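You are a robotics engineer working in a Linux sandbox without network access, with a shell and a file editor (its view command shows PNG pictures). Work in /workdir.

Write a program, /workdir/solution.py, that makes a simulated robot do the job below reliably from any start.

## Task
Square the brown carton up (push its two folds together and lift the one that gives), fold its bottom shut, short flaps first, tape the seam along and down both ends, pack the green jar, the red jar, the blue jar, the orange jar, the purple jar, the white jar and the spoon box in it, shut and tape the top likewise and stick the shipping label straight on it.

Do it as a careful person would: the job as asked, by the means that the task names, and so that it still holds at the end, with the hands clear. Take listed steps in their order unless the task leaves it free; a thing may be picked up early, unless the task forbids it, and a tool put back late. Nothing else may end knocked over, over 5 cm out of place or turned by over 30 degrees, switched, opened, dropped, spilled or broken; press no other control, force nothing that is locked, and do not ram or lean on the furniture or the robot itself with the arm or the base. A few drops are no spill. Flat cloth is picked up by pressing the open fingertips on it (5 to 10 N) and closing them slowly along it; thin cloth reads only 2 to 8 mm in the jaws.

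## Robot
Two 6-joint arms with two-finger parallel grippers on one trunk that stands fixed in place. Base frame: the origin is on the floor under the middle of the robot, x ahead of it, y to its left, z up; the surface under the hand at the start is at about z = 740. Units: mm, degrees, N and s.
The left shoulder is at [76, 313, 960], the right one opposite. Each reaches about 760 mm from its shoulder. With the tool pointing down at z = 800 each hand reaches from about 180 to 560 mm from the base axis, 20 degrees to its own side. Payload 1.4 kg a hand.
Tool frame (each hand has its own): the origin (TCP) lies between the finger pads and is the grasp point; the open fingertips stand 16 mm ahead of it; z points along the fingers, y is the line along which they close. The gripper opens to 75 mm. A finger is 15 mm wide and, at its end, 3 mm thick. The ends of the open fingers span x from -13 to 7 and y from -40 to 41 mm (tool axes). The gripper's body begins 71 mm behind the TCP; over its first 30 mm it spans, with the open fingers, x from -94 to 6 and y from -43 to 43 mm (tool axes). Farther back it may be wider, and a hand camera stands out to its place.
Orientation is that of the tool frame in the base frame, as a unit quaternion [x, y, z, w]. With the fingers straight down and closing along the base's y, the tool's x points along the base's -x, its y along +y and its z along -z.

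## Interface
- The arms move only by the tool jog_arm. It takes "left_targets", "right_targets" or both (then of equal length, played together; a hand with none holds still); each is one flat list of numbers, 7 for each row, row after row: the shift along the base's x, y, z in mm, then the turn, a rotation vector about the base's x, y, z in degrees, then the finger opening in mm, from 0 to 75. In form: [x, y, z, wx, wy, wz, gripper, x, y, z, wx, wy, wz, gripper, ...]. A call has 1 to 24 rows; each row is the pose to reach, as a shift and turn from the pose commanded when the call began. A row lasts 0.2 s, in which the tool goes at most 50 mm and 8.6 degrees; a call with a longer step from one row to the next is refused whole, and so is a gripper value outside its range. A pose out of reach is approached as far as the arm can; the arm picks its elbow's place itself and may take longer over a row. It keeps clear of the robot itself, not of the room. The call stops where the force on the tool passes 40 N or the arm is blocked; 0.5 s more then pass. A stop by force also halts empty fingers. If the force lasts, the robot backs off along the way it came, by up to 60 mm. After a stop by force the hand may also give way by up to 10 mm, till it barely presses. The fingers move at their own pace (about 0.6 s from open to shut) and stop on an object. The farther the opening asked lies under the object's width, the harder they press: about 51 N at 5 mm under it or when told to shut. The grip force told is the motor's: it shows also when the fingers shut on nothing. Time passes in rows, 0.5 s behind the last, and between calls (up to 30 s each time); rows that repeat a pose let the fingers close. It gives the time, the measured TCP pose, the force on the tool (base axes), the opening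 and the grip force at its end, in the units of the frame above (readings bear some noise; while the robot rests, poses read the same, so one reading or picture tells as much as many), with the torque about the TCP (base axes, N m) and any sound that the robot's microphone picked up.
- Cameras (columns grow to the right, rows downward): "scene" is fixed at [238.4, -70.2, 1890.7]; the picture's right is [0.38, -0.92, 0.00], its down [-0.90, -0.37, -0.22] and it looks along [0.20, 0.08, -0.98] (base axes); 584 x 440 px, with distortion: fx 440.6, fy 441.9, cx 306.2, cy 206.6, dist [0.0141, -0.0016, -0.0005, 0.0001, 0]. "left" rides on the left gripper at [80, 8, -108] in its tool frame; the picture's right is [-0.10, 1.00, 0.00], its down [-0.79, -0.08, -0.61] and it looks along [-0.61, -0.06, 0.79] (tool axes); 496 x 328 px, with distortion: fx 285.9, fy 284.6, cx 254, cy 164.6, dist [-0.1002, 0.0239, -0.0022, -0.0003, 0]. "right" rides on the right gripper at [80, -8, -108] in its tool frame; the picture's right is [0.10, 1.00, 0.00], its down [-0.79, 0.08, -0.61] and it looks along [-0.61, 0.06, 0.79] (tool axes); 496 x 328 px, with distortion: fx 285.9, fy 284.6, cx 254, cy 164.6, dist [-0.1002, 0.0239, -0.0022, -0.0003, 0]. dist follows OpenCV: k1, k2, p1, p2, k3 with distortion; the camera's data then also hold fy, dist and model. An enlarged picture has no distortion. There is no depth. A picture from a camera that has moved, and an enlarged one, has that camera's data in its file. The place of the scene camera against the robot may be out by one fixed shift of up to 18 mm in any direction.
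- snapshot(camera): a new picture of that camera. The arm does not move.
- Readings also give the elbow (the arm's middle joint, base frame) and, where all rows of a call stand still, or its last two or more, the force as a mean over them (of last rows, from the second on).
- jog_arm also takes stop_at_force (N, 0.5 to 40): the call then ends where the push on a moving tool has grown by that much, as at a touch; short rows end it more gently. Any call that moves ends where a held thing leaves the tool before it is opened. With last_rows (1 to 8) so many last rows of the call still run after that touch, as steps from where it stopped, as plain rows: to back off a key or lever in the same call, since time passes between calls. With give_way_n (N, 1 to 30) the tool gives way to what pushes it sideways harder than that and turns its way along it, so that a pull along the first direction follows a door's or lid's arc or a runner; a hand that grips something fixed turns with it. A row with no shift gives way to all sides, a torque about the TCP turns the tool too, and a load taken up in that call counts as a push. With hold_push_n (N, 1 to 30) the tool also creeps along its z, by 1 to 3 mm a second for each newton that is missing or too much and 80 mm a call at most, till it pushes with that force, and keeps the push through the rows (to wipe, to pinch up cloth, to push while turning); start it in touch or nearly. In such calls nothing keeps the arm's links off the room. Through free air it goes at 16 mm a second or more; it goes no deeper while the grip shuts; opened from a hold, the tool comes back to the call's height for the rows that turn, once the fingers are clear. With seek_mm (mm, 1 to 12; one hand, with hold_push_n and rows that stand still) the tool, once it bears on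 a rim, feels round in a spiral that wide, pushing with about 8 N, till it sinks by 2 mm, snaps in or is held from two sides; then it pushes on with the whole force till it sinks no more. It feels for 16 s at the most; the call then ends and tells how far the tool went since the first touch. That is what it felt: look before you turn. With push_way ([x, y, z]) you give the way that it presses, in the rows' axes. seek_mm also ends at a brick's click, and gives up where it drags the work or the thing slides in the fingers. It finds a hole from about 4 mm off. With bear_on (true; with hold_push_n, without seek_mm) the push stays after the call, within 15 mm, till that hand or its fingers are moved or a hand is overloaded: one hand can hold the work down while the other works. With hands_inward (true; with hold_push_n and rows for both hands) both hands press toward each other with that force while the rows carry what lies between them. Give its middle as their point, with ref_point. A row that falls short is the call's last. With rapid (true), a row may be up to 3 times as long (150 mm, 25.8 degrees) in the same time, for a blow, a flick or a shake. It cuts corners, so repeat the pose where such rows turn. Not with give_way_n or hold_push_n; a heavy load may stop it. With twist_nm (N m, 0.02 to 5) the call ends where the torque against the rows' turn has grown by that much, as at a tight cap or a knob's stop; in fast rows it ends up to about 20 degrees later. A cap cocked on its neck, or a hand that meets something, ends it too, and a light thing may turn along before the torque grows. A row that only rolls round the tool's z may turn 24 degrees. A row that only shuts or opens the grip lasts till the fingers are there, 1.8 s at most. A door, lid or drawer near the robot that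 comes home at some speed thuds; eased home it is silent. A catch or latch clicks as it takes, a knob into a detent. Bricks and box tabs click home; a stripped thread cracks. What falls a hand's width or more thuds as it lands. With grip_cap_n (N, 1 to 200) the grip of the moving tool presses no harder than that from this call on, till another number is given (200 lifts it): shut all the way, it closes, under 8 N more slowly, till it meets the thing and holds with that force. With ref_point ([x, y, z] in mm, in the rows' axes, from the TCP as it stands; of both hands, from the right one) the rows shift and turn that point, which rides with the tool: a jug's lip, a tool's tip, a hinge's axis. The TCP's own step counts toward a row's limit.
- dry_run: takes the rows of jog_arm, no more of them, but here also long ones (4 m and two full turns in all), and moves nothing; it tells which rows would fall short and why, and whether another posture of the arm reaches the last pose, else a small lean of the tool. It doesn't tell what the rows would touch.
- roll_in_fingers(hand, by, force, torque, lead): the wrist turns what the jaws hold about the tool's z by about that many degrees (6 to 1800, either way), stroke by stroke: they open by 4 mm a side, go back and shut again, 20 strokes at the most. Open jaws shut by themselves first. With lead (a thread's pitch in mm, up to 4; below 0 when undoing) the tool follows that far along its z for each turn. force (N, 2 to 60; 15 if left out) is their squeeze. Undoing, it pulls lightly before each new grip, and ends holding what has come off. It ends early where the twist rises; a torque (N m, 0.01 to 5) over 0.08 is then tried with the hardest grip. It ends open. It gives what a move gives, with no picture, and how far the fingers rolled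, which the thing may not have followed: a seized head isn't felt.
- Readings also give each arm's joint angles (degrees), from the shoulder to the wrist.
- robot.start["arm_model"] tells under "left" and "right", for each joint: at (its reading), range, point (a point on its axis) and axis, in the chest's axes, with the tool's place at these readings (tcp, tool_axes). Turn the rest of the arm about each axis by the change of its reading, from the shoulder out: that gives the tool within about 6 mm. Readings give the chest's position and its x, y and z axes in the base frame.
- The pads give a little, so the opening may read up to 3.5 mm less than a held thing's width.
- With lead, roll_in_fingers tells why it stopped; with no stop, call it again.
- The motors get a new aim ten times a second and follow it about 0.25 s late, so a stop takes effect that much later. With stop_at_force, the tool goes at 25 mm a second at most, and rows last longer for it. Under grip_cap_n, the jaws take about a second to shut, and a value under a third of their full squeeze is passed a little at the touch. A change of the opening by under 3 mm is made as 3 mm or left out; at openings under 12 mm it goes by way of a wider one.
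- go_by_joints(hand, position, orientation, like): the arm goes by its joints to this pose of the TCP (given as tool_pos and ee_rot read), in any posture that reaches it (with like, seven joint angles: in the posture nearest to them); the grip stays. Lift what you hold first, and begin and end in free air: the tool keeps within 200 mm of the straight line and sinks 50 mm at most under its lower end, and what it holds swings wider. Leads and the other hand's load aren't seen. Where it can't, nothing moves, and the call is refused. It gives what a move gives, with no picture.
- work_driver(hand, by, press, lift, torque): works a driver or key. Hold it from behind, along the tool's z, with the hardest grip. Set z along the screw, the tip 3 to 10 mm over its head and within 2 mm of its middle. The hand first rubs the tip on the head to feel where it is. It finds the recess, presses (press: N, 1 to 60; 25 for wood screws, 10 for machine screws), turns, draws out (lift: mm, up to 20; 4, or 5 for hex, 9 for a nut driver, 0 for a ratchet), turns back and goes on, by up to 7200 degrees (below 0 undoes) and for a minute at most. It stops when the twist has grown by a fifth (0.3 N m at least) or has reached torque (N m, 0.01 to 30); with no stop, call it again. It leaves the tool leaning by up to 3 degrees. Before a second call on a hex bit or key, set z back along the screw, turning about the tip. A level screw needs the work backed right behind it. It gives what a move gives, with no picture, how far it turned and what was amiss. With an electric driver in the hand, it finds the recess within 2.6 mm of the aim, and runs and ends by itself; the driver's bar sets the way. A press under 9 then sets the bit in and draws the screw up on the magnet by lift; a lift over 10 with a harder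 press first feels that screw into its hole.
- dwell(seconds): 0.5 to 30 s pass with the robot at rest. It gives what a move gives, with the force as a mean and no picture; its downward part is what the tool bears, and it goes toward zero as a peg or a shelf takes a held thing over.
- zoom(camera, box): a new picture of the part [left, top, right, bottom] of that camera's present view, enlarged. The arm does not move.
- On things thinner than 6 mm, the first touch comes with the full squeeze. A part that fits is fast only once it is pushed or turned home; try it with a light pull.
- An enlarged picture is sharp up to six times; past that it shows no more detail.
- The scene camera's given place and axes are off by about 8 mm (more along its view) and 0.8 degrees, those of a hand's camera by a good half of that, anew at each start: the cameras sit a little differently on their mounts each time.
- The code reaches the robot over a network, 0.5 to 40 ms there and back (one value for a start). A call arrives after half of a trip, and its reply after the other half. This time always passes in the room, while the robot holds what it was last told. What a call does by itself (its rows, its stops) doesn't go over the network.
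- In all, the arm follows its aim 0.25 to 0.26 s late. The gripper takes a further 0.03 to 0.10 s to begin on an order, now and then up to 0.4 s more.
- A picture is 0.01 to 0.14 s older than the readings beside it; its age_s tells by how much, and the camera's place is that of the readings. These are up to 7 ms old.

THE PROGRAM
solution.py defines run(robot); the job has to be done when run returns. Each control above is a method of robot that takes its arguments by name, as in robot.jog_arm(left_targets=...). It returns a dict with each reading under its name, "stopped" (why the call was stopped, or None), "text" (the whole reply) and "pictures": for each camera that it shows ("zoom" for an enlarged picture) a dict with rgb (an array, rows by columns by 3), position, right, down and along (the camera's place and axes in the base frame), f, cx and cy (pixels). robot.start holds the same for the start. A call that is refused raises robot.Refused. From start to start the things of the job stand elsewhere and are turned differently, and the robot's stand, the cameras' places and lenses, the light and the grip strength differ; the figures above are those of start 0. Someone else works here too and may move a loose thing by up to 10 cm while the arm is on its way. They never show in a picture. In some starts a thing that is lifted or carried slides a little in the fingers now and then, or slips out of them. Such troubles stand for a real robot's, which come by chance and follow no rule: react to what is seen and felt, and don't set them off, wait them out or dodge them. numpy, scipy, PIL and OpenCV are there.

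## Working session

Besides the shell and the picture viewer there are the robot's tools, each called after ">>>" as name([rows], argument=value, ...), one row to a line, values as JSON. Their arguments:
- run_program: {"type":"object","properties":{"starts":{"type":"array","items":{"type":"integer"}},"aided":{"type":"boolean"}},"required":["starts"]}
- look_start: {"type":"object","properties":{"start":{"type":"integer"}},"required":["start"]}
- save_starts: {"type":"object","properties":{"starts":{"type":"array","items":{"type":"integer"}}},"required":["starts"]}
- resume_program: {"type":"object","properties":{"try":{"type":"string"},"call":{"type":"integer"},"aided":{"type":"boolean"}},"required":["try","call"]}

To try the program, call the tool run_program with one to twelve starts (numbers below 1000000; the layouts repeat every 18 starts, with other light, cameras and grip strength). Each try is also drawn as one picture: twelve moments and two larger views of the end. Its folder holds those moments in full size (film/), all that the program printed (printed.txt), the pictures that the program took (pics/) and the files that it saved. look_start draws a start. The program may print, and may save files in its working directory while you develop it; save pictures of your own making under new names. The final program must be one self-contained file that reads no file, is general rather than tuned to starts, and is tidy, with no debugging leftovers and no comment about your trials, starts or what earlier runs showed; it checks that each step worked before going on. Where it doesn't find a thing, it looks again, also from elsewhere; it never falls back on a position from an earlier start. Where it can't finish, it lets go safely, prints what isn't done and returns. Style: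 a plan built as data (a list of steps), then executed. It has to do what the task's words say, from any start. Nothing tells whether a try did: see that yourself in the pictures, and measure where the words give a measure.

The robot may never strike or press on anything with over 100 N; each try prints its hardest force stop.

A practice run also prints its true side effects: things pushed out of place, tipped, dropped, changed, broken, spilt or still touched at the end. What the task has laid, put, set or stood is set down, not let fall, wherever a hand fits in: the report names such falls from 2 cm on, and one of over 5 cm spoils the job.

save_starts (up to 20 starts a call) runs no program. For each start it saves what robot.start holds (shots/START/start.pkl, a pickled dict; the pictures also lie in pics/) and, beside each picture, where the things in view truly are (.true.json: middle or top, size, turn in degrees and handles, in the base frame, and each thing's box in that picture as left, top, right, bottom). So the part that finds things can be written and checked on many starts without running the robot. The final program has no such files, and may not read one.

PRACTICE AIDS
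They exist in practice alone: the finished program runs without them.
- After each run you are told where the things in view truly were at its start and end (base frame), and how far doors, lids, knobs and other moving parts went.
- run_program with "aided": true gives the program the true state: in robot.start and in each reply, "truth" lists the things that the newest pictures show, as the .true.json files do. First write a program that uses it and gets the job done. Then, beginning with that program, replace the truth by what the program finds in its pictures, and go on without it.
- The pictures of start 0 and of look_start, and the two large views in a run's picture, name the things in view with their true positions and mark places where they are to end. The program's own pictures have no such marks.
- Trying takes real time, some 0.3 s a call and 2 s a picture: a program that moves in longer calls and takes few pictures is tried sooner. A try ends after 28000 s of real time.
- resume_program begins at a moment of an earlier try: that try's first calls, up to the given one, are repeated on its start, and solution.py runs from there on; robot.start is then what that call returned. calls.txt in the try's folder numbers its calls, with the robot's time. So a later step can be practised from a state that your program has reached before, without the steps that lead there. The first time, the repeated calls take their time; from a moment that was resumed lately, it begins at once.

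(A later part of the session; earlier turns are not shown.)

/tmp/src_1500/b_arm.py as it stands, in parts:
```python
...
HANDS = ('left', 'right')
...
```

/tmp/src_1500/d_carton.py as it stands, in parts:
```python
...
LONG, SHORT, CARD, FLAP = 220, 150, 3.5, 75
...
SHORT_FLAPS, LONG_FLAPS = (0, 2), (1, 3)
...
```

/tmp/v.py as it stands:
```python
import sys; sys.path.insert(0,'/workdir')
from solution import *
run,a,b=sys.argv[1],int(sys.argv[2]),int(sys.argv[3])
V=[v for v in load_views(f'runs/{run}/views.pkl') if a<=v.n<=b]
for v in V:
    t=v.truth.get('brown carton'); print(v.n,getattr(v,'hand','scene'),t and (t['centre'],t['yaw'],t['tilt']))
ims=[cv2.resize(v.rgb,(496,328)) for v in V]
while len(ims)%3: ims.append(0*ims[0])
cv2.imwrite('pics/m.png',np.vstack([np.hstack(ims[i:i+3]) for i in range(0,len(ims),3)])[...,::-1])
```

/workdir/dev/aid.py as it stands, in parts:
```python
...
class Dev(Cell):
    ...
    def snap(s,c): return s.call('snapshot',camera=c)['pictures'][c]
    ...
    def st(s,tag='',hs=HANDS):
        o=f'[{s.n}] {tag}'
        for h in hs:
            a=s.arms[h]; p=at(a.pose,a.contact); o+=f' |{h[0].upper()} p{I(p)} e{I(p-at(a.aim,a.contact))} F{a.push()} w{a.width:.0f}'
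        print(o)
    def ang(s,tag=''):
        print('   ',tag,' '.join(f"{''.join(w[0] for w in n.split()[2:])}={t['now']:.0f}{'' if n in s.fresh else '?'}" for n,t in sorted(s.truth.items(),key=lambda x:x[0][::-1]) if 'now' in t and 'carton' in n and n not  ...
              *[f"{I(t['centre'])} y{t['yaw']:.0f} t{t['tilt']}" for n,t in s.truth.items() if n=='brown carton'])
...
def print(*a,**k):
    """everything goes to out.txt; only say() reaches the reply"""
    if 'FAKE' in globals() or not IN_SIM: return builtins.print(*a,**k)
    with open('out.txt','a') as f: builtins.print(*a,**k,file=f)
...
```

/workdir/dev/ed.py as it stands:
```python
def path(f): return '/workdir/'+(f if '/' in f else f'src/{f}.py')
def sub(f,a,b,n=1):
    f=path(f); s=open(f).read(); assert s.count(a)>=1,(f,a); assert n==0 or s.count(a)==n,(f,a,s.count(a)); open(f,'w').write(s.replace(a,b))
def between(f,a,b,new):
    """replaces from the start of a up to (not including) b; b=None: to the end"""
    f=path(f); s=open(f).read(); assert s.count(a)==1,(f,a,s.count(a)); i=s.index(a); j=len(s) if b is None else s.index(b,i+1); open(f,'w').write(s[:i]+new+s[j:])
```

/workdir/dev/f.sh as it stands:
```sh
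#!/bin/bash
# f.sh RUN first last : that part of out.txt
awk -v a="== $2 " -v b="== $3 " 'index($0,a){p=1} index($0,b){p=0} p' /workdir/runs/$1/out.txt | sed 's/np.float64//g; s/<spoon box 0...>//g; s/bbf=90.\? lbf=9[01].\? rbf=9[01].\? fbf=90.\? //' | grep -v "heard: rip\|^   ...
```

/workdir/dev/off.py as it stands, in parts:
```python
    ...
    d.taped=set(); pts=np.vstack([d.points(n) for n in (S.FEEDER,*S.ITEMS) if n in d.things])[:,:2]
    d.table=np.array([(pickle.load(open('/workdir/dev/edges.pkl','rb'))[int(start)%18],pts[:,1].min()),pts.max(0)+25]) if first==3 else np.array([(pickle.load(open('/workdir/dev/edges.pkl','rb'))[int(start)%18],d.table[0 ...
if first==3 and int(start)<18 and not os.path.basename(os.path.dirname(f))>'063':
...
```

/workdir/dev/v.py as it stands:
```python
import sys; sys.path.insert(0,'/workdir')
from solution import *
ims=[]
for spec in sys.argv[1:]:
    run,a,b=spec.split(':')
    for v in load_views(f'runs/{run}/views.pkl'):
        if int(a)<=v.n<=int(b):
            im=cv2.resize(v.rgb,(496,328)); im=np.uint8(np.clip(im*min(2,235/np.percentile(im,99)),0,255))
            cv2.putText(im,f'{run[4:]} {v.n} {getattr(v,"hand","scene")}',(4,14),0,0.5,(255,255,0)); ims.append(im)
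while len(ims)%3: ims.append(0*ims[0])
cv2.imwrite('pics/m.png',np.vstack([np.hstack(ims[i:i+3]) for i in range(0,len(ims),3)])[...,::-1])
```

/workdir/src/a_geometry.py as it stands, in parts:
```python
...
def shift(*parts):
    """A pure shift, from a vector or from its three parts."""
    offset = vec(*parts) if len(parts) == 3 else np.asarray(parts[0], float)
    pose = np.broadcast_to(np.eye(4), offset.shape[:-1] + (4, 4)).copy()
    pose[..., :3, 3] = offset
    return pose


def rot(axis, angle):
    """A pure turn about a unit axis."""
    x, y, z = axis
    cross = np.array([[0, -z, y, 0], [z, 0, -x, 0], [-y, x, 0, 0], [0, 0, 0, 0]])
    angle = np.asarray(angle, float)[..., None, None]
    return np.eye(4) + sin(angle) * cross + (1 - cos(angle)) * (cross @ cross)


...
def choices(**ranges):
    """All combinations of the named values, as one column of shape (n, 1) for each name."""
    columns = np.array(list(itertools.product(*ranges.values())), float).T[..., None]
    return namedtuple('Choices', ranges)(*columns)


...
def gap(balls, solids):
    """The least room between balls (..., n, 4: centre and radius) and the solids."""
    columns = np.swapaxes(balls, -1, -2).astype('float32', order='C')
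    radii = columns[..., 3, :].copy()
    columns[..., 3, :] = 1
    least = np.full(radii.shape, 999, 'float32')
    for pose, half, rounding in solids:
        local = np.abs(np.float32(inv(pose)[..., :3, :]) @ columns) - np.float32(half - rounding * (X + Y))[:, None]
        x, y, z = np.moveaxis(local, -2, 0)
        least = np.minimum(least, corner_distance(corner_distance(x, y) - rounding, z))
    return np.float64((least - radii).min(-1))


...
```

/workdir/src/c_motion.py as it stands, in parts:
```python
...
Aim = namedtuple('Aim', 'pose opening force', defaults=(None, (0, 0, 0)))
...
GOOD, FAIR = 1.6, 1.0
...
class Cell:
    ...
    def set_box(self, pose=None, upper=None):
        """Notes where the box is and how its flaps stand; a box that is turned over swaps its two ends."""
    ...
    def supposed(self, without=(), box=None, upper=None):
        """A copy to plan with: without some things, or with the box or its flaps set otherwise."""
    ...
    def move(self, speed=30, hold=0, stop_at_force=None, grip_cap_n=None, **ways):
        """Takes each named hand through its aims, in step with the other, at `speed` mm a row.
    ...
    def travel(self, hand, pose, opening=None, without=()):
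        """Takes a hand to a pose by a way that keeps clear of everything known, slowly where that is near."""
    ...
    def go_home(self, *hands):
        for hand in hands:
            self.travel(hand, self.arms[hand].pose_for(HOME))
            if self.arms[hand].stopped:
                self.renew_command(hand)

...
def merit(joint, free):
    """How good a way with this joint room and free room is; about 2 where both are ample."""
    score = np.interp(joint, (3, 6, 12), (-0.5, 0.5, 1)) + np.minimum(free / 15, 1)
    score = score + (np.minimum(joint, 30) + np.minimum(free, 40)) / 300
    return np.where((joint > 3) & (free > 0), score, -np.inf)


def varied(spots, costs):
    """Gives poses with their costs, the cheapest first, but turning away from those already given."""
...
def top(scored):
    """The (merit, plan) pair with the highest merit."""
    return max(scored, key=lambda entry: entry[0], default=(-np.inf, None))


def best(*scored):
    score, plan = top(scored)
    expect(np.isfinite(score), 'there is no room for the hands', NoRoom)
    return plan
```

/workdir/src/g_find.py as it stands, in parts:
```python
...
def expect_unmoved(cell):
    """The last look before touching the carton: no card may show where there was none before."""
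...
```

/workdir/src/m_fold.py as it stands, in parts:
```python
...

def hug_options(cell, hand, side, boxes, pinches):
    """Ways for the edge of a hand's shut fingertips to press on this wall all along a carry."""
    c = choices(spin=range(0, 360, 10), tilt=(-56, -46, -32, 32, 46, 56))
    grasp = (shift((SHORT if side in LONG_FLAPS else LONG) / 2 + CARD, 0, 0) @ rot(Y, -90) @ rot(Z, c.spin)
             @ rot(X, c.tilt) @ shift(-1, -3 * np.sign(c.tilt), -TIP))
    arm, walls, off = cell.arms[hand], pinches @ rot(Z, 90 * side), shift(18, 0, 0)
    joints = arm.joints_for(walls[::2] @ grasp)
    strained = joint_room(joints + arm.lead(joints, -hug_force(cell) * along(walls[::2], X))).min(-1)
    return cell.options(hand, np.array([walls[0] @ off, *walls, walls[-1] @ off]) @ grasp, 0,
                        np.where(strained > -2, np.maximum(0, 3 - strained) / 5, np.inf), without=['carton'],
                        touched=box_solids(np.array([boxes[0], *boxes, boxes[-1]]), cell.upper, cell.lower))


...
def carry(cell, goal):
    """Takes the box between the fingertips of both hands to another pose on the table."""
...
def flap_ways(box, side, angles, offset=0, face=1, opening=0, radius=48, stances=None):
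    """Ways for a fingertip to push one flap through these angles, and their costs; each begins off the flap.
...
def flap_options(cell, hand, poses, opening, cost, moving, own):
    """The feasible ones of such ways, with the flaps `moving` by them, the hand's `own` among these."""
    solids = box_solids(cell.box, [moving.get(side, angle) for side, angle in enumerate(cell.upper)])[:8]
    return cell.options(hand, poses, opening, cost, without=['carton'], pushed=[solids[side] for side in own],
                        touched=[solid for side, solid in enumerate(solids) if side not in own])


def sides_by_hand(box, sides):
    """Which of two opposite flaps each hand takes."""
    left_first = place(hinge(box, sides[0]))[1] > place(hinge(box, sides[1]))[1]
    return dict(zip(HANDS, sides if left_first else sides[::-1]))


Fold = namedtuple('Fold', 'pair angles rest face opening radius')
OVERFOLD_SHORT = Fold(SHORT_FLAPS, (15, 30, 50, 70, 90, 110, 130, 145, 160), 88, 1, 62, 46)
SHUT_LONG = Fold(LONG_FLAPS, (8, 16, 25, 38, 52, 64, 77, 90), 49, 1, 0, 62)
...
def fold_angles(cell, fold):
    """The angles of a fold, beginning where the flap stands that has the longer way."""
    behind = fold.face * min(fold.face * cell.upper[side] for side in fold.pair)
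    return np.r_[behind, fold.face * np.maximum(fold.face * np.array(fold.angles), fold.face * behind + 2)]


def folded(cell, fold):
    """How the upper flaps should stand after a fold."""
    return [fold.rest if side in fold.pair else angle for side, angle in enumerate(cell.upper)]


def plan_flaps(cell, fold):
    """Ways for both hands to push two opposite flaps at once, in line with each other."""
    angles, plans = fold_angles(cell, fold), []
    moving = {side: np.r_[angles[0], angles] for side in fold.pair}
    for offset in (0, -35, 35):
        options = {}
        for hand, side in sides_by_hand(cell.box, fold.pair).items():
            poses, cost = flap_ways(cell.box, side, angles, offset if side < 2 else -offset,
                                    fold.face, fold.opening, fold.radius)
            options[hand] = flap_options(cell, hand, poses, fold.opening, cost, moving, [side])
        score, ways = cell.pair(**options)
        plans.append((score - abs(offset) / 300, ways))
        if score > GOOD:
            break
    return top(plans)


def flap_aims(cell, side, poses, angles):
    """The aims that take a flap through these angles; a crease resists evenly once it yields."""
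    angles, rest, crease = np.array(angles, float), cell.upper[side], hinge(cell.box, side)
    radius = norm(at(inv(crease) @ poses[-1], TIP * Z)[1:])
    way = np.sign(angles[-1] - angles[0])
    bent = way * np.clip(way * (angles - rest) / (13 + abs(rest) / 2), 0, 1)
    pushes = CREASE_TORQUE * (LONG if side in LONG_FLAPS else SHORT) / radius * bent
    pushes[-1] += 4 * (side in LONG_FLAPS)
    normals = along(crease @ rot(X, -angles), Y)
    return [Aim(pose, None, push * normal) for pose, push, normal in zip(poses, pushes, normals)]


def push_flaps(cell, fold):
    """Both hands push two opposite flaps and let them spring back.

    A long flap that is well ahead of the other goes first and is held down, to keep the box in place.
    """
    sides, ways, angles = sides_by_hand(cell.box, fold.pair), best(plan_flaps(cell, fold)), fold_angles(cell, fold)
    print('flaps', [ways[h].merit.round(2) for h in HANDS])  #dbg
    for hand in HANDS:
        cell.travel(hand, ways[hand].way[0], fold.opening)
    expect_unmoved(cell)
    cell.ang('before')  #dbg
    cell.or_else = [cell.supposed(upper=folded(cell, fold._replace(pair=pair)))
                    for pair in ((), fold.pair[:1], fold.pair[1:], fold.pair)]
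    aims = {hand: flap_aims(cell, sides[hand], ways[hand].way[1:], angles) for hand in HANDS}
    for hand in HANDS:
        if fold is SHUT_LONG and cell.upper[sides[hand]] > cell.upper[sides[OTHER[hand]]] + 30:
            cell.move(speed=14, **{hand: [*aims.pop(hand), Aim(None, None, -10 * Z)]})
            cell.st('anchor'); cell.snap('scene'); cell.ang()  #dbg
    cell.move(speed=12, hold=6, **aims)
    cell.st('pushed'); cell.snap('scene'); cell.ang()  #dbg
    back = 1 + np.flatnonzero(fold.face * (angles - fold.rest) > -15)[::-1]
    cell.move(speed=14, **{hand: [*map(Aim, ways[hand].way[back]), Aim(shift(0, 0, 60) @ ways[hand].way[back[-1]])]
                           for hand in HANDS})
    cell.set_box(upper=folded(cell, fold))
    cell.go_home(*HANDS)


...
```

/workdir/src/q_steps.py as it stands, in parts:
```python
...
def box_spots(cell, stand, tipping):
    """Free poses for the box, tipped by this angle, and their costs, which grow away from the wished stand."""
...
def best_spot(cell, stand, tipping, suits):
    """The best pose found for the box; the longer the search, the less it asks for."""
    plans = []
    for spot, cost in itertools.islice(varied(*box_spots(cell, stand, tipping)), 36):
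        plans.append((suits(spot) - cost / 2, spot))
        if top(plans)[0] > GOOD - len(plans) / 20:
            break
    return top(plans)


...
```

```bash
cd /workdir; grep -h "carried |" -A1 runs/06[89]*/out.txt | grep -v "^--" | paste - - | sed 's/strayed [0-9]* //; s/|L p\[[^]]*\]//; s/|R p\[[^]]*\]//; s/w0//g; s/carried//' | grep -v "bf=[89]" | awk '{$1=$1};1' | cut -c1-150 | head -50; python3 dev/v.py 069_start81:277:300
```

```text
[276] e[1 -3 2] F[ 0.8 -3.3 2.4] e[-0 7 3] F[-1.2 8.4 -0. ] lw=88 rw=88 [322 -28 873] y-80 t78
[278] e[1 -3 7] F[ 0.5 -8.2 -1. ] e[-2 7 6] F[-1.8 9.7 -2. ] lw=89 rw=89 [328 -28 859] y-81 t85
[272] e[1 -1 2] F[ -0.1 -10.3 -0.3] e[3 5 2] F[-0.7 9.1 0.2] lw=90 rw=90 [258 21 872] y-90 t78
[274] e[-2 -2 8] F[ 0.7 -11.5 -2.3] e[0 5 6] F[-1.3 11.1 -2.3] lw=89 rw=89 [262 21 858] y-90 t85
[263] e[-0 -1 1] F[ 0. -10. 0.1] e[2 7 4] F[-0.6 8. 0.4] lw=88 rw=88 [316 -61 872] y-89 t77
[265] e[0 -2 7] F[ -0.5 -11.6 -2.1] e[2 6 6] F[-1.3 11.1 -4.1] lw=89 rw=89 [321 -62 860] y-89 t86
[295] e[-2 -1 2] F[ 1.2 -10.7 -0. ] e[-2 4 4] F[-0.1 6.1 0.9] lw=87 rw=87 [372 39 759] y-91 t1
[297] e[-1 -2 4] F[ 1. -12.1 -1.2] e[-1 3 4] F[ 0. 8.4 -0.1] lw=88 rw=88 [372 39 743] y-91 t0
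[315] e[-1 1 -2] F[ -0.2 -12.2 0.6] e[0 6 4] F[0.4 7. 1.5] lw=89 rw=89 [289 -82 873] y-90 t77
[317] e[-0 -1 5] F[ 0.4 -11.3 -0.9] e[-1 5 7] F[-0.4 11.1 -2.6] lw=91 rw=91 [295 -85 859] y-91 t85
[286] e[0 -3 2] F[ 0.2 -5.4 1.6] e[1 5 5] F[-0.4 7.4 0.2] lw=89 rw=89 [297 -41 874] y-90 t77
[288] e[-0 -3 7] F[ 0. -9.7 -1.1] e[1 5 10] F[-0.5 10.9 -2.8] lw=90 rw=90 [304 -41 859] y-90 t83
[280] e[2 -13 9] F[ 0.9 -2.6 1.4] e[5 11 9] F[-1.1 5.7 -0.7] lw=58 rw=58 rbf=3 [329 42 879] y-75 t82
[282] e[1 -15 12] F[ 0.9 -1.3 1.1] e[4 16 14] F[-0.1 2.3 -0.6] lw=57 rw=57 [338 34 862] y-71 t90
[298] e[-1 -2 1] F[-0.7 -6.8 1.4] e[-3 6 1] F[-3.7 2.8 4.7] lw=88 rw=88 [394 -77 758] y-90 t1
[300] e[-2 -2 4] F[ 0.5 -11.8 -1.5] e[-4 6 2] F[-1.3 6.6 1.7] lw=88 rw=88 [393 -77 742] y-91 t0
[318] e[-2 -3 2] F[-0.7 -7.8 0.9] e[3 5 3] F[1.2 7.3 1.3] lw=88 rw=88 [337 -66 870] y-96 t77
[320] e[-2 -7 6] F[ 0.2 -6.7 0.1] e[3 12 12] F[ 0.3 5.8 -1.2] lw=62 rw=62 [360 -52 863] y-87 t90
[267] e[0 -6 3] F[ 0. -9. 0.4] e[-1 1 -1] F[-0.1 7.9 1.7] lw=88 rw=88 [361 -19 870] y-89 t77
[269] e[-1 -5 8] F[ -0.2 -12.4 -4.2] e[1 2 5] F[-0.7 10.1 -0.6] lw=86 rw=86 [366 -16 859] y-88 t86
[272] e[1 -3 3] F[ 0.1 -9.5 -0.4] e[-1 2 3] F[0. 9.6 0. ] lw=90 rw=90 [377 5 761] y-89 t0
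[274] e[0 -3 3] F[ 0.3 -9.5 -0.3] e[-1 3 3] F[0.3 7.9 0.8] lw=90 rw=90 [376 6 743] y-89 t0
[294] e[1 -4 4] F[-0.1 -7.9 0.9] e[0 1 -1] F[0.4 9. 1.1] lw=90 rw=90 [296 24 871] y-90 t77
[296] e[-0 -5 8] F[ -0.9 -12. -3.6] e[-0 2 5] F[ 0.5 11.5 -1.2] lw=88 rw=88 [300 25 858] y-89 t85
[425] e[-1 -7 5] F[ 0.1 -7.6 0.7] e[1 2 1] F[ 0.4 10.3 -0.1] lw=88 rw=88 [349 43 873] y-88 t77
[427] e[-1 -6 7] F[-0.7 -9.7 -2.2] e[1 4 5] F[ 0.9 10.3 -1.3] lw=87 rw=87 [355 44 859] y-88 t85
[359] e[-1 -3 4] F[ 1.2 -12. -1.6] e[-0 2 3] F[-0.2 7.7 0.6] lw=87 rw=87 [393 65 761] y-89 t0
[361] e[-1 -3 4] F[ 1.1 -11.3 -1.2] e[0 3 3] F[-0.2 8. 0.5] lw=87 rw=87 [393 65 743] y-89 t0
[380] e[3 -15 13] F[-0.4 -2.4 0.1] e[5 14 13] F[ 0.2 -0.3 0.9] lw=60 rw=60 [278 61 890] y-67 t97
[382] e[2 -17 17] F[-0.1 -2. -0.7] e[5 15 17] F[ 0.5 -0.2 -0.4] lw=59 rw=59 [296 60 861] y-66 t90
[279] e[1 -4 5] F[-0.1 -6.4 0.8] e[1 3 2] F[-0.1 6.9 1.2] lw=88 rw=88 [305 20 874] y-89 t77
[281] e[0 -4 9] F[-0.2 -9.4 -1.9] e[0 3 6] F[ 0.2 9. -0.7] lw=87 rw=87 [312 19 859] y-89 t83
[273] e[1 -5 4] F[ 1.2 -4. 2.2] e[2 6 4] F[-2.2 9.2 -0.6] lw=88 rw=88 [325 49 874] y-81 t77
[275] e[3 -9 9] F[0.6 0. 2. ] e[0 15 12] F[-1. 4.5 -1.2] lw=65 rw=65 [357 62 864] y-65 t89
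[306] e[-5 -7 3] F[-0.1 -6.6 2.3] e[-0 3 4] F[-0.4 7.3 0.2] lw=88 rw=88 [408 162 758] y-89 t1
[308] e[-5 -8 6] F[ 0.8 -9.4 -1.1] e[-0 2 4] F[-0.2 9.7 -0.5] lw=88 rw=88 [408 163 742] y-89 t1
[330] e[1 -5 3] F[ 1.2 -7.2 1.3] e[0 6 4] F[-1.5 7.2 1.1] lw=90 rw=90 [330 50 873] y-83 t77
[332] e[0 -6 8] F[ 1.1 -9.9 -1.9] e[-1 5 7] F[-1.8 9.1 -0.9] lw=90 rw=90 [335 50 858] y-83 t84
[293] e[1 -7 5] F[ 0.4 -6.9 1.3] e[1 0 -2] F[-0.3 10.1 0.9] lw=87 rw=87 [329 105 871] y-89 t77
[295] e[-2 -5 8] F[ 0.1 -9.8 -1.8] e[1 2 7] F[-0.1 10.1 -1.1] lw=82 rw=82 [333 109 859] y-87 t85
[267] e[1 -4 2] F[-0.1 -8.1 1. ] e[1 6 3] F[-0.2 7.7 1.5] lw=88 rw=88 [360 -19 872] y-89 t77
[269] e[-0 -5 7] F[ -0.2 -10.1 -1.2] e[0 6 6] F[-0.6 10.1 -1.8] lw=88 rw=88 [365 -20 859] y-89 t85
[302] e[-0 -1 1] F[-0.1 -8.7 0.7] e[1 6 2] F[-0. 6.9 2.6] lw=88 rw=88 [313 -97 873] y-89 t78
[304] e[-1 -2 4] F[ 0.2 -7.7 0.2] e[2 6 5] F[-0.9 9. -0.6] lw=86 rw=86 [320 -97 859] y-88 t86
[263] e[2 -17 13] F[-0.3 -1.3 0.1] e[1 22 15] F[-0.2 1.8 -0.2] lw=55 rw=55 [357 1 862] y-63 t80
[265] e[0 -18 16] F[ 0.4 -1.5 -0.5] e[-0 23 15] F[ 0. 1.5 -0.2] lw=55 rw=55 [364 -15 861] y-57 t90
```

View /workdir/pics/m.png

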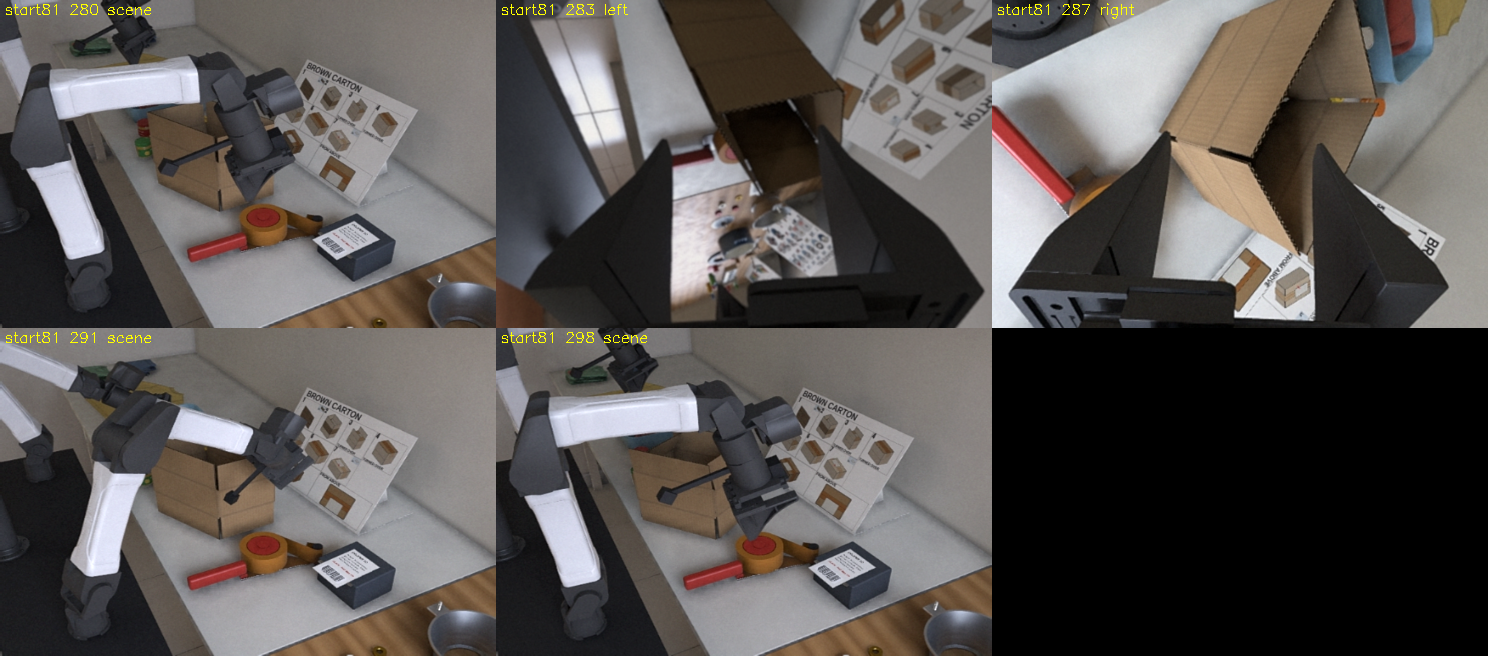

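```bash
cd /workdir; for f in runs/06[3-9]*/out.txt; do awk -v f=$f '/^== 4 /{p=1} /^== 6 /{p=0} p' $f | grep -A1 "carried |" | grep -q "lw=[3-7]" && { echo $f; awk '/^== 4 /{p=1} /^== 6 /{p=0} p' $f | grep -v "^   at" | sed 's/np.float64//g; s/<box[^>]*skew \([-0-9]*\)>/<\1>/g' | cut -c1-190 | grep -B3 -A9 "^     lw=[3-7]" | head -14; }; done
```

```text
(no output)
```

```bash
cd /workdir; for f in runs/06[89]*/out.txt; do if awk '/== 4 /{p=1} /== 6 /{p=0} p' $f | grep -q "^     lw=[3-7]"; then echo $f; awk '/== 4 /{p=1} /== 6 /{p=0} p' $f | grep -v "^   at" | sed 's/np.float64//g; s/<box[^>]*skew \([-0-9]*\)>/<\1>/g' | cut -c1-170 | grep -B3 -A9 "^     lw=[3-7]" | head -13; fi; done 2>&1 | grep -v "^--" | head -60
```

```text
runs/068_start66/out.txt
stand 1.0 1.86
carry [380 20 861] [90] {'left': 0, 'right': 2} [(2.12), (2.11)]
strayed 0 [280] carried |L p[370 123 930] e[2 -13 9] F[ 0.9 -2.6  1.4] w0 |R p[373 -85 930] e[5 11 9] F[-1.1  5.7 -0.7] w0
     lw=58 rw=58 rbf=3 [329 42 879] y-75 t82
[282] carried |L p[382 120 904] e[1 -15 12] F[ 0.9 -1.3  1.1] w0 |R p[384 -80 906] e[4 16 14] F[-0.1  2.3 -0.6] w0
     lw=57 rw=57 [338 34 862] y-71 t90
<28><0><0>seen [0 1 1 9]<spoon box 0.80>   box [414 12 861] [106] err [36 -2 0] yaw -0.7     lw=63 rw=63 [338 28 861] y-73 t90
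== 5 fold the bottom shut [call 295 t=493 real 537 cpu 61 mem 290]
flaps [(1.97), (1.97)]
strayed 0     before lw=63 rw=63 [338 28 861] y-73 t90
[300] pushed |L p[381 134 851] e[-1 5 -2] F[-2.7  3.2  1.4] w62 |R p[448 -111 852] e[-1 -7 -1] F[ 3.1 -0.8 -5.6] w62
     lw=87 rw=87 lbf=164 rbf=156 [338 -7 861] y-76 t90
<2>seen [93 -4 92 -1]<spoon box 0.00>   box [412 8 861] [104] err [5 4 0] yaw 0.3     lw=87 rw=87 lbf=94 rbf=94 [339 -5 861] y-76 t90
runs/068_start69/out.txt
strayed 0 [318] carried |L p[423 33 922] e[-2 -3 2] F[-0.7 -7.8  0.9] w0 |R p[396 -188 924] e[3 5 3] F[1.2 7.3 1.3] w0
     lw=88 rw=88 [337 -66 870] y-96 t77
[320] carried |L p[434 27 898] e[-2 -7 6] F[ 0.2 -6.7  0.1] w0 |R p[408 -183 904] e[3 12 12] F[ 0.3  5.8 -1.2] w0
     lw=62 rw=62 [360 -52 863] y-87 t90
<2><-2><-2><6><0><2>seen [23 -2 -15 15]<spoon box 0.55>   box [450 -64 860] [91] err [12 8 0] yaw -2.2     lw=63? rw=63 [359 -54 861] y-87 t90
== 5 fold the bottom shut [call 341 t=616 real 755 cpu 157 mem 264]
flaps [(1.83), (1.83)]
strayed 0     before lw=63 rw=63 [359 -54 861] y-87 t90
[346] pushed |L p[449 63 851] e[1 6 -2] F[-0.5  3.  -1.1] w62 |R p[451 -190 852] e[-1 -5 -1] F[ 1.3 -2.2 -4.1] w62
     lw=87 rw=87 lbf=160 rbf=159 [355 -59 861] y-91 t90
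<2>seen [92 -3 87 -1]<spoon box 0.33>   box [438 -64 860] [89] err [4 1 0] yaw -0.2     lw=87? rw=87 lbf=90? rbf=89 [355 -59 861] y-91 t90
flaps [(1.99), (1.76)]
strayed 0     before lw=87? rw=87 lbf=90 rbf=89 [355 -59 861] y-91 t90
runs/069_start75/out.txt
stand 1.0 1.81
carry [340 60 860] [90] {'left': 0, 'right': 2} [(2.1), (2.14)]
strayed 0 [380] carried |L p[331 161 934] e[3 -15 13] F[-0.4 -2.4  0.1] w0 |R p[333 -41 934] e[5 14 13] F[ 0.2 -0.3  0.9] w0
     lw=60 rw=60 [278 61 890] y-67 t97
[382] carried |L p[342 159 909] e[2 -17 17] F[-0.1 -2.  -0.7] w0 |R p[344 -40 909] e[5 15 17] F[ 0.5 -0.2 -0.4] w0
     lw=59 rw=59 [296 60 861] y-66 t90
<2><-1><1><-0><-3><3><5><0><-0><1><-1><1><9><-0><0>seen [6 1 -15 6]<spoon box 0.90>   box [379 74 860] [112] err [13 -1 0] yaw -1.1     lw=64 rw=64? [296 56 861] y-67 t90
== 5 fold the bottom shut [call 427 t=729 real 932 cpu 126 mem 301]
flaps [(1.83), (1.83)]
strayed 0     before lw=64 rw=64 [296 56 861] y-67 t90
[432] pushed |L p[335 193 852] e[-0 7 -1] F[-1.4  2.3 -2.1] w62 |R p[425 -45 851] e[0 -6 -2] F[ 1.2 -2.7 -1. ] w62
     lw=87 rw=87 lbf=159 rbf=160 [295 51 861] y-71 t90
<2><2><2><2>seen [94 -3 92 -0]<spoon box 0.90>   box [380 72 860] [109] err [7 2 0] yaw -0.1     lw=87 rw=87? lbf=94 rbf=94? [295 51 861] y-71 t90
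runs/069_start81/out.txt
strayed 0 [273] carried |L p[373 168 925] e[1 -5 4] F[ 1.2 -4.   2.2] w0 |R p[407 -51 925] e[2 6 4] F[-2.2  9.2 -0.6] w0
     lw=88 rw=88 [325 49 874] y-81 t77
[275] carried |L p[386 165 901] e[3 -9 9] F[0.6 0.  2. ] w0 |R p[417 -40 904] e[0 15 12] F[-1.   4.5 -1.2] w0
     lw=65 rw=65 [357 62 864] y-65 t89
<22><2><-2>seen [2 8 1 4]<spoon box 0.00>   box [425 64 860] [113] err [25 -8 0] yaw -2.9     lw=67 rw=67? [357 59 861] y-64 t90
== 5 fold the bottom shut [call 288 t=451 real 524 cpu 57 mem 294]
flaps [(1.41), (1.43)]
strayed 0     before lw=67 rw=67 [357 59 861] y-64 t90
[293] pushed |L p[455 198 892] e[36 28 40] F[-10.4  -6.3  -7.7] w62 |R p[550 -33 884] e[53 -18 32] F[-3.8  4.4 -9. ] w62
     lw=72 rw=72 bbf=-2 lbf=48 rbf=15 rtf=-3 [394 65 864] y-60 t93
<6><6><6><6>seen [94 -7 12 0]<spoon box 0.00>   box [399 87 860] [128] err [8 1 0] yaw 0.1     lw=83 rw=83? lbf=29 rbf=14? fbf=-5 [338 45 861] y-52 t90
fold the bottom shut: the flaps did not go as far as they should
     lw=83 rw=83? lbf=29 rbf=14? fbf=-5 [338 45 861] y-52 t90
runs/069_start88/out.txt
stand 1.0 1.61
carry [440 -20 860] [90] {'left': 0, 'right': 2} [(2.14), (1.7)]
strayed 0 [263] carried |L p[431 79 934] e[2 -17 13] F[-0.3 -1.3  0.1] w0 |R p[429 -114 936] e[1 22 15] F[-0.2  1.8 -0.2] w0
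```

```bash
cd /workdir; cat > /tmp/e.py <<'E'
import sys; sys.path.insert(0,'/workdir/dev'); from ed import *
# shear bias
sub('m_fold','''def hug_options(cell, hand, side, boxes, pinches):
    """Ways for the edge of a hand's shut fingertips to press on this wall all along a carry."""
    c = choices(spin=range(0, 360, 10), tilt=(-56, -46, -32, 32, 46, 56))
    grasp = (shift((SHORT if side in LONG_FLAPS else LONG) / 2 + CARD, 0, 0) @ rot(Y, -90) @ rot(Z, c.spin)
''','''def hug_options(cell, hand, side, boxes, pinches):
    """Ways for the edge of a hand's shut fingertips to press on this wall all along a carry.

    A sleeve that is open at both ends folds flat easily, so they press off the middle, the way that opens it.
    """
    c = choices(spin=range(0, 360, 10), tilt=(-56, -46, -32, 32, 46, 56))
    aside = 6 * (max(*cell.upper, *cell.lower) < 30) * (-1) ** (1 + side + cell.bottom_up)
    grasp = (shift((SHORT if side in LONG_FLAPS else LONG) / 2 + CARD, aside, 0) @ rot(Y, -90) @ rot(Z, c.spin)
''')
between('m_fold','def plan_flaps(','def flap_aims(','''def fold_parts(cell, fold):
    """Each hand's side and its part in a fold.

    Uneven short flaps would push the box away, so the hand at the one that is ahead only backs its wall up.
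    """
    angles = fold_angles(cell, fold)
    return {hand: (side, Fold([], 0 * angles, 0, 1, 0, -15) if fold is OVERFOLD_SHORT and cell.upper[side] > angles[0] + 10
                   else fold._replace(pair=[side], angles=angles))
            for hand, side in sides_by_hand(cell.box, fold.pair).items()}


def plan_flaps(cell, fold):
    """Ways for both hands to push two opposite flaps at once, in line with each other."""
    parts, plans = fold_parts(cell, fold), []
    moving = {side: np.r_[part.angles[0], part.angles] for side, part in parts.values() if part.pair}
    for offset in (0, -35, 35):
        options = {}
        for hand, (side, part) in parts.items():
            poses, cost = flap_ways(cell.box, side, part.angles, offset if side < 2 else -offset,
                                    part.face, part.opening, part.radius)
            options[hand] = flap_options(cell, hand, poses, part.opening, cost, moving, part.pair)
        score, ways = cell.pair(**options)
        plans.append((score - abs(offset) / 300, ways))
        if score > GOOD:
            break
    return top(plans)


''')
between('m_fold',"    sides, ways, angles = sides_by_hand(cell.box, fold.pair), best(plan_flaps","    cell.move(speed=12, hold=6, **aims)",'''    parts, ways, angles = fold_parts(cell, fold), best(plan_flaps(cell, fold)), fold_angles(cell, fold)
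    print('flaps', [ways[h].merit.round(2) for h in HANDS])  #dbg
    for hand in HANDS:
        cell.travel(hand, ways[hand].way[0], ways[hand].opening[0])
    expect_unmoved(cell)
    cell.ang('before')  #dbg
    cell.or_else = [cell.supposed(upper=folded(cell, fold._replace(pair=pair)))
                    for pair in ((), fold.pair[:1], fold.pair[1:], fold.pair)]
    aims = {hand: flap_aims(cell, side, ways[hand].way[1:], part.angles) for hand, (side, part) in parts.items()}
    for hand, (side, _) in parts.items():
        if fold is SHUT_LONG and cell.upper[side] > angles[0] + 30:
            cell.move(speed=14, **{hand: [*aims.pop(hand), Aim(None, None, -10 * Z)]})
            cell.st('anchor'); cell.snap('scene'); cell.ang()  #dbg
''')
sub('m_fold',"""    cell.set_box(upper=folded(cell, fold))
    cell.go_home(*HANDS)
""","""    for _, part in parts.values():
        cell.set_box(upper=folded(cell, part))
    cell.go_home(*HANDS)
""")
sub('q_steps',"""itertools.islice(varied(*box_spots(cell, stand, tipping)), 36):
        plans.append((suits(spot) - cost / 2, spot))
        if top(plans)[0] > GOOD - len(plans) / 20:""","""itertools.islice(varied(*box_spots(cell, stand, tipping)), tries):
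        plans.append((suits(spot) - cost / 2, spot))
        if top(plans)[0] > GOOD - len(plans) / 20:""")
E
python3 /tmp/e.py; cat dev/ed.py; W=210 dev/f.sh 069_start87 6 7 | sed 's/<box[^>]*>//g' | head -120 | cut -c1-200
```

```text
def path(f): return '/workdir/'+(f if '/' in f else f'src/{f}.py')
def sub(f,a,b,n=1):
    f=path(f); s=open(f).read(); assert s.count(a)>=1,(f,a); assert n==0 or s.count(a)==n,(f,a,s.count(a)); open(f,'w').write(s.replace(a,b))
def between(f,a,b,new):
    """replaces from the start of a up to (not including) b; b=None: to the end"""
    f=path(f); s=open(f).read(); assert s.count(a)==1,(f,a,s.count(a)); i=s.index(a); j=len(s) if b is None else s.index(b,i+1); open(f,'w').write(s[:i]+new+s[j:])
== 6 tape the bottom [call 352 t=607 real 729 cpu 91 mem 284]
stand -inf 1.45
carry [460 -120 860] [130] {'left': 0, 'right': 2} [(2.23), (2.16)]
strayed 0 [357] carried |L p[388 -34 910] e[0 -3 7] F[ 11.5 -14.   -4.8] w0 |R p[532 -206 901] e[-4 2 -4] F[-6.   6.1  2.8] w0
     lw=88 rw=88 bbf=48? lbf=90 rbf=90 fbf=48? [394 -170 879] y-49 t90
[359] carried |L p[388 -34 895] e[0 -4 9] F[ 16.  -20.   -9.3] w0 |R p[533 -205 887] e[-3 2 -1] F[-5.3  7.4  0.8] w0
     lw=88 rw=88 bbf=48? lbf=90 rbf=90 fbf=48? [395 -170 864] y-49 t90
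seen [90 46 88 44]   box [458 -119 860] [130] err [-1 0 0] yaw -0.8     lw=88? rw=88 bbf=48 lbf=89 rbf=90 fbf=48 [395 -170 861] y-49 t90
stand 1.68 1.95
carry [460 -80 860] [146] {'left': 3, 'right': 1} [(2.16), (2.23)]
strayed 0 [377] carried |L p[497 -18 904] e[-10 -4 -2] F[-4.4 -8.   0.4] w0 |R p[416 -145 904] e[1 1 2] F[3.5 6.  0.3] w0
     lw=88? rw=88? bbf=48 lbf=89 rbf=90? fbf=48 [411 -146 879] y-32 t90
[379] carried |L p[497 -18 887] e[-9 -4 -1] F[-4.4 -7.8  0.6] w0 |R p[416 -146 887] e[2 0 3] F[ 4.3  7.7 -0.1] w0
     lw=88? rw=88? bbf=48 lbf=89 rbf=90? fbf=48 [411 -146 862] y-32 t90
seen [88 48 87 48]   box [460 -80 860] [147] err [2 0 0] yaw 0.5     lw=87? rw=87? bbf=48? lbf=89 rbf=90 fbf=48 [411 -145 861] y-33 t90
<tape gun 0.98><tape gun 0.97>gun check True [-1 -1 0]
[407] held lifted [-2 2 0][-2 2 1] w 21.8
tape [(1.93), (1.87)]
strayed 0 [417] borne |L p[379 -27 901] e[-8 8 -7] F[  1.2  -1.  -17.2] w42
[418] ['stopped in row 5 (right hand): the held thing left the tool; the commanded pose is now the measured one']
tape the bottom: stopped in row 5 (right hand): the held thing left the tool; the commanded pose is now the measured one
     lw=87 rw=87? bbf=83 lbf=90 rbf=90? fbf=82 [413 -147 861] y-33 t90
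renewed right [ 1.2  0.4 -0.2] [ 0.2 -0.2 -0.1] [ 0.7  0.6 -0.3] [ 0.2 -0.2 -0.1]
seen [84 53 85 48]   box [464 -86 860] [146] err [0 0 0] yaw -1.5     lw=87? rw=87? bbf=53 lbf=90 rbf=90 fbf=53 [416 -151 861] y-32 t90
<tape gun 0.94><tape gun 0.98>gun check True [2 -1 0]
[448] held lifted [-0 1 -3][0 1 -4] w 21.8
tape [(1.93), (1.86)]
strayed 0 [459] borne |L p[398 -45 914] e[5 -7 12] F[  2.8  -2.4 -23.7] w42
[463] held at start [0 -2 -2][1 -3 -2] w 21.8
[465] 2 roller [-47 13 -44] e [105] axis [-3 100 3] F [ 2.5 -1.7 -1.9] L [  5.5   0.1 -10.8] gun [-1 0 0][0 0 -0] box err [78 1 0] yaw -2.5 t 90
[467] 2 roller [-54 14 -47] e [104] axis [-4 100 3] F [ 2.2 -0.1 -0.4] L [  4.5   0.1 -12. ] gun [0 1 -1][1 1 -1] box err [70 1 0] yaw -2.5 t 90
[469] 7 roller [-69 5 14] e [96] axis [-3 100 1] F [-0.1 -0.3 -0.5] L [  0.6   0.2 -18.4] gun [1 -0 -1][1 -1 -1] box err [70 1 0] yaw -2.5 t 90
behind -0.8 tape the bottom: the tape did not stick
     lw=87? rw=87? bbf=85 lbf=90 rbf=90 fbf=82 [299 -74 861] y-31 t90
[477] held carried [-1 2 -2][-0 1 -3] w 21.8
[479] down |R p[397 -564 754] e[1 1 4] F[ 1.2  0.7 -3.6] w22
seen [89 52 88 52]   box [359 -20 860] [150] err [3 2 1] yaw 0.5     lw=88? rw=88 bbf=53 lbf=90? rbf=90 fbf=53 [313 -88 861] y-30 t90
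stand -inf 1.92
carry [460 -80 860] [146] {'left': 3, 'right': 1} [(2.21), (2.23)]
strayed 0 [496] carried |L p[506 -58 950] e[-1 -44 45] F[ -5.3  57.7 -33.9] w0 |R p[423 -143 909] e[8 3 6] F[-0.3 -0.4  0. ] w0
     lw=88? rw=90 bbf=53 lbf=89? rbf=90 fbf=53 [326 -86 861] y-29 t90
[498] carried |L p[506 -57 931] e[-1 -43 44] F[ -5.2  55.2 -34.2] w0 |R p[423 -142 894] e[8 4 9] F[ 0.2 -0.6  0.3] w0
     lw=88? rw=90 bbf=53 lbf=89? rbf=90 fbf=53 [326 -86 861] y-29 t90
seen [96 52 94 52]   box [367 -18 860] [151] err [-1 -0 0] yaw -0.0     lw=90? rw=90? bbf=53 lbf=89 rbf=90 fbf=53 [326 -86 861] y-29 t90
stand -inf 1.9
carry [460 -80 860] [146] {'left': 3, 'right': 1} [(2.21), (2.23)]
strayed 0 [524] carried |L p[505 -58 950] e[-2 -43 44] F[ -5.4  57.1 -34.5] w0 |R p[424 -143 909] e[9 3 6] F[-0.3 -0.3  0. ] w0
     lw=92? rw=90? bbf=53 lbf=89 rbf=90 fbf=53 [338 -85 861] y-30 t90
[526] carried |L p[507 -59 934] e[0 -44 46] F[ -4.7  54.8 -34.4] w0 |R p[424 -142 893] e[9 4 9] F[ 0.3 -0.7  0.4] w0
     lw=92? rw=90? bbf=56 lbf=89 rbf=90 fbf=53 [338 -85 861] y-30 t90
seen [91 52 90 52]   box [383 -18 860] [149] err [0 0 0] yaw -1.0     lw=87? rw=87? bbf=53 lbf=89 rbf=90 fbf=53 [338 -85 861] y-30 t90
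stand -inf 1.66
carry [460 -80 860] [146] {'left': 3, 'right': 1} [(2.21), (2.23)]
strayed 0 [552] carried |L p[509 -58 949] e[2 -44 43] F[ -5.   57.4 -35.6] w0 |R p[426 -142 914] e[10 4 11] F[-0.7 -0.8  0.3] w0
     lw=87? rw=87? bbf=54 lbf=89 rbf=90 fbf=53 [350 -88 861] y-31 t90
[554] carried |L p[508 -58 935] e[1 -44 48] F[ -4.6  54.6 -36.6] w0 |R p[426 -142 897] e[11 5 13] F[-0.1 -0.3  0.1] w0
     lw=87? rw=87? bbf=62 lbf=89 rbf=90 fbf=53 [347 -91 861] y-34 t90
seen [89 51 89 52]   box [396 -28 860] [145] err [0 -0 0] yaw -1.0     lw=87 rw=87? bbf=53 lbf=89 rbf=90 fbf=53 [347 -91 861] y-34 t90
<tape gun 0.98><tape gun 0.98>gun check True [0 -1 0]
[590] held lifted [-0 1 -0][0 1 -0] w 21.8
tape [(1.93), (1.85)]
strayed 0 [601] borne |L p[343 7 914] e[5 -6 12] F[  6.5  -5.3 -29.2] w42
[605] held at start [2 -2 1][2 -2 1] w 21.8
[607] 2 roller [-54 15 -47] e [104] axis [-5 100 4] F [ 2.7 -2.  -2.6] L [ -1.2   0.2 -17.6] gun [1 -0 2][1 1 2] box err [74 -1 0] yaw -0.0 t 90
[609] 2 roller [-71 12 -51] e [101] axis [-4 100 3] F [ 2.8  0.2 -0.2] L [ -1.    0.2 -17.5] gun [1 1 2][2 2 2] box err [56 -2 1] yaw -0.0 t 90
[611] 7 roller [-73 5 15] e [95] axis [-3 100 1] F [-0.1  0.2 -0.6] L [ -0.9  -0.1 -20. ] gun [2 -0 1][2 -1 2] box err [57 -3 1] yaw -0.0 t 90
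behind -1.9 tape the bottom: the tape did not stick
     lw=87? rw=87? bbf=84 lbf=90 rbf=90 fbf=81 [251 -20 861] y-35 t90
[619] held carried [-1 1 0][0 1 0] w 21.8
[621] down |R p[398 -561 752] e[1 1 2] F[ 0.2 -0.  -1.6] w22
seen [90 54 90 48]   box [317 33 860] [145] err [6 0 1] yaw -0.0     lw=88 rw=88? bbf=53 lbf=90 rbf=90? fbf=53? [263 -28 861] y-35 t90
stand -inf 1.48
carry [460 -80 860] [146] {'left': 3, 'right': 1} [(2.2), (2.2)]
strayed 0 [639] carried |L p[506 -58 951] e[-0 -44 46] F[-10.8  54.1 -26.3] w0 |R p[425 -141 914] e[11 6 11] F[-0.3 -0.2  0.3] w0
     lw=88? rw=91 bbf=53 lbf=89? rbf=90 fbf=53 [287 -33 861] y-31 t90
[641] carried |L p[505 -58 934] e[-2 -44 47] F[-10.6  53.3 -25.9] w0 |R p[424 -140 897] e[10 7 11] F[-0.6 -1.9  0.8] w0
     lw=88? rw=91 bbf=53 lbf=89? rbf=90 fbf=53 [287 -33 861] y-31 t90
seen [92 52 92 52]   box [332 34 860] [148] err [-2 1 1] yaw -1.0     lw=91 rw=91? bbf=53 lbf=89 rbf=90? fbf=53 [287 -33 861] y-31 t90
stand -inf 1.44
carry [460 -80 860] [146] {'left': 3, 'right': 1} [(2.2), (2.21)]
strayed 0 [667] carried |L p[506 -59 950] e[-1 -44 45] F[-10.8  55.4 -25.8] w0 |R p[427 -139 914] e[13 7 11] F[-0.4 -1.3  0.7] w0
     lw=91? rw=90 bbf=53 lbf=89? rbf=90 fbf=53 [306 -37 861] y-28 t90
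[669] carried |L p[507 -59 933] e[-0 -45 46] F[-10.4  53.5 -25.5] w0 |R p[427 -138 897] e[12 8 12] F[-0.1 -1.7  0.8] w0
     lw=91? rw=90 bbf=53 lbf=89? rbf=90 fbf=53 [306 -37 861] y-28 t90
seen [88 51 90 54]   box [348 30 860] [152] err [1 -1 1] yaw -0.5     lw=90 rw=90? bbf=53 lbf=89 rbf=90? fbf=53 [306 -37 861] y-28 t90
stand -inf 1.28
carry [460 -80 860] [146] {'left': 3, 'right': 1} [(2.2), (2.22)]
strayed 0 [695] carried |L p[507 -59 953] e[0 -45 48] F[-10.6  54.2 -25.1] w0 |R p[423 -142 910] e[8 5 8] F[-0.7 -3.4  1.2] w0
     lw=90? rw=88 bbf=53 lbf=89? rbf=89 fbf=53 [316 -43 861] y-29 t90
[697] carried |L p[507 -60 935] e[-0 -45 48] F[-10.5  54.2 -24.7] w0 |R p[424 -142 891] e[9 5 6] F[-0.7 -4.6  1.7] w0
     lw=90? rw=88 bbf=53 lbf=89? rbf=89 fbf=53 [316 -43 861] y-29 t90
seen [90 51 92 52]   box [359 24 860] [150] err [0 -0 0] yaw -0.5     lw=88 rw=88? bbf=53 lbf=89 rbf=89? fbf=53 [316 -43 861] y-29 t90
stand -inf 1.15
carry [460 -80 860] [146] {'left': 3, 'right': 1} [(2.2), (2.22)]
strayed 0 [723] carried |L p[509 -59 952] e[2 -44 47] F[-10.5  52.9 -24.6] w0 |R p[424 -142 910] e[9 4 8] F[-0.3 -2.4  1. ] w0
     lw=91? rw=88? bbf=53 lbf=89 rbf=89 fbf=53 [327 -50 861] y-31 t90
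[725] carried |L p[508 -59 934] e[1 -45 47] F[-10.2  52.7 -24.5] w0 |R p[424 -141 894] e[9 5 9] F[-1.  -3.9  1.2] w0
     lw=91? rw=88? bbf=53 lbf=89 rbf=89 fbf=53 [327 -50 861] y-31 t90
[739] ['left hand out of reach, approached as far as the arm can: row 19 (row 19: joint 4 at its end (1 is at the shoulder); short by 16.0 mm and 8.0 degrees)']
tape the bottom: an arm fell short of its aim
     lw=87 rw=87? bbf=53 lbf=89 rbf=89 fbf=53 [327 -50 861] y-31 t90
renewed left [-0.5 -1.  -1.3] [ 0.1  0.3 -0.3] [-0.4 -0.1 -0.8] [ 0.1  0.2 -0.2]
seen [95 51 91 53]   box [376 16 860] [148] err [3 1 0] yaw -0.8     lw=87 rw=87? bbf=53 lbf=89 rbf=89? fbf=53 [327 -50 861] y-31 t90
stand -inf 1.26
carry [460 -80 860] [146] {'left': 3, 'right': 1} [(2.2), (2.22)]
strayed 0 [766] carried |L p[500 -19 907] e[-7 -5 2] F[-4.4 -7.   0.4] w0 |R p[419 -146 907] e[4 0 4] F[ 6.2 10.  -0.4] w0
     lw=87? rw=87? bbf=53 lbf=89 rbf=89 fbf=53 [411 -145 883] y-33 t91
[768] carried |L p[499 -19 890] e[-7 -4 3] F[-4.4 -7.4  0.3] w0 |R p[418 -146 888] e[3 0 3] F[ 6.9 11.4 -0.7] w0
     lw=87? rw=87? bbf=53 lbf=89 rbf=89 fbf=53 [410 -145 864] y-33 t90
seen [88 52 88 54]   box [458 -80 860] [146] err [2 0 0] yaw -0.3     lw=87? rw=87 bbf=53? lbf=89 rbf=89 fbf=53 [408 -143 861] y-34 t90
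<tape gun 0.98><tape gun 0.98>gun check True [0 -1 0]
[796] held lifted [-3 1 -3][-3 1 -2] w 21.8
tape [(1.93), (1.87)]
strayed 0 [804] borne |L p[379 -24 900] e[-9 8 -9] F[  1.2  -0.8 -16.6] w42
[808] held at start [0 -3 2][0 -3 -12] w 21.8
[810] 2 roller [-119 0 -51] e [93] axis [0 100 0] F [ 6.8 -2.1 -2.8] L [ -7.4   0.2 -18.6] gun [-0 2 5][-1 4 -9] box err [2 1 0] yaw -0.3 t 90
[812] 7 roller [-67 4 13] e [96] axis [-2 100 1] F [ 0.  -0.5 -0.7] L [ -4.    0.2 -18.1] gun [1 -1 3][1 -1 -10] box err [2 1 0] yaw -0.3 t 90
behind -0.4 tape the bottom: the tape did not stick
     lw=87 rw=87? bbf=90 lbf=90 rbf=89? fbf=90 [408 -144 861] y-34 t90
[820] held carried [0 1 1][-1 1 -12] w 21.8
```

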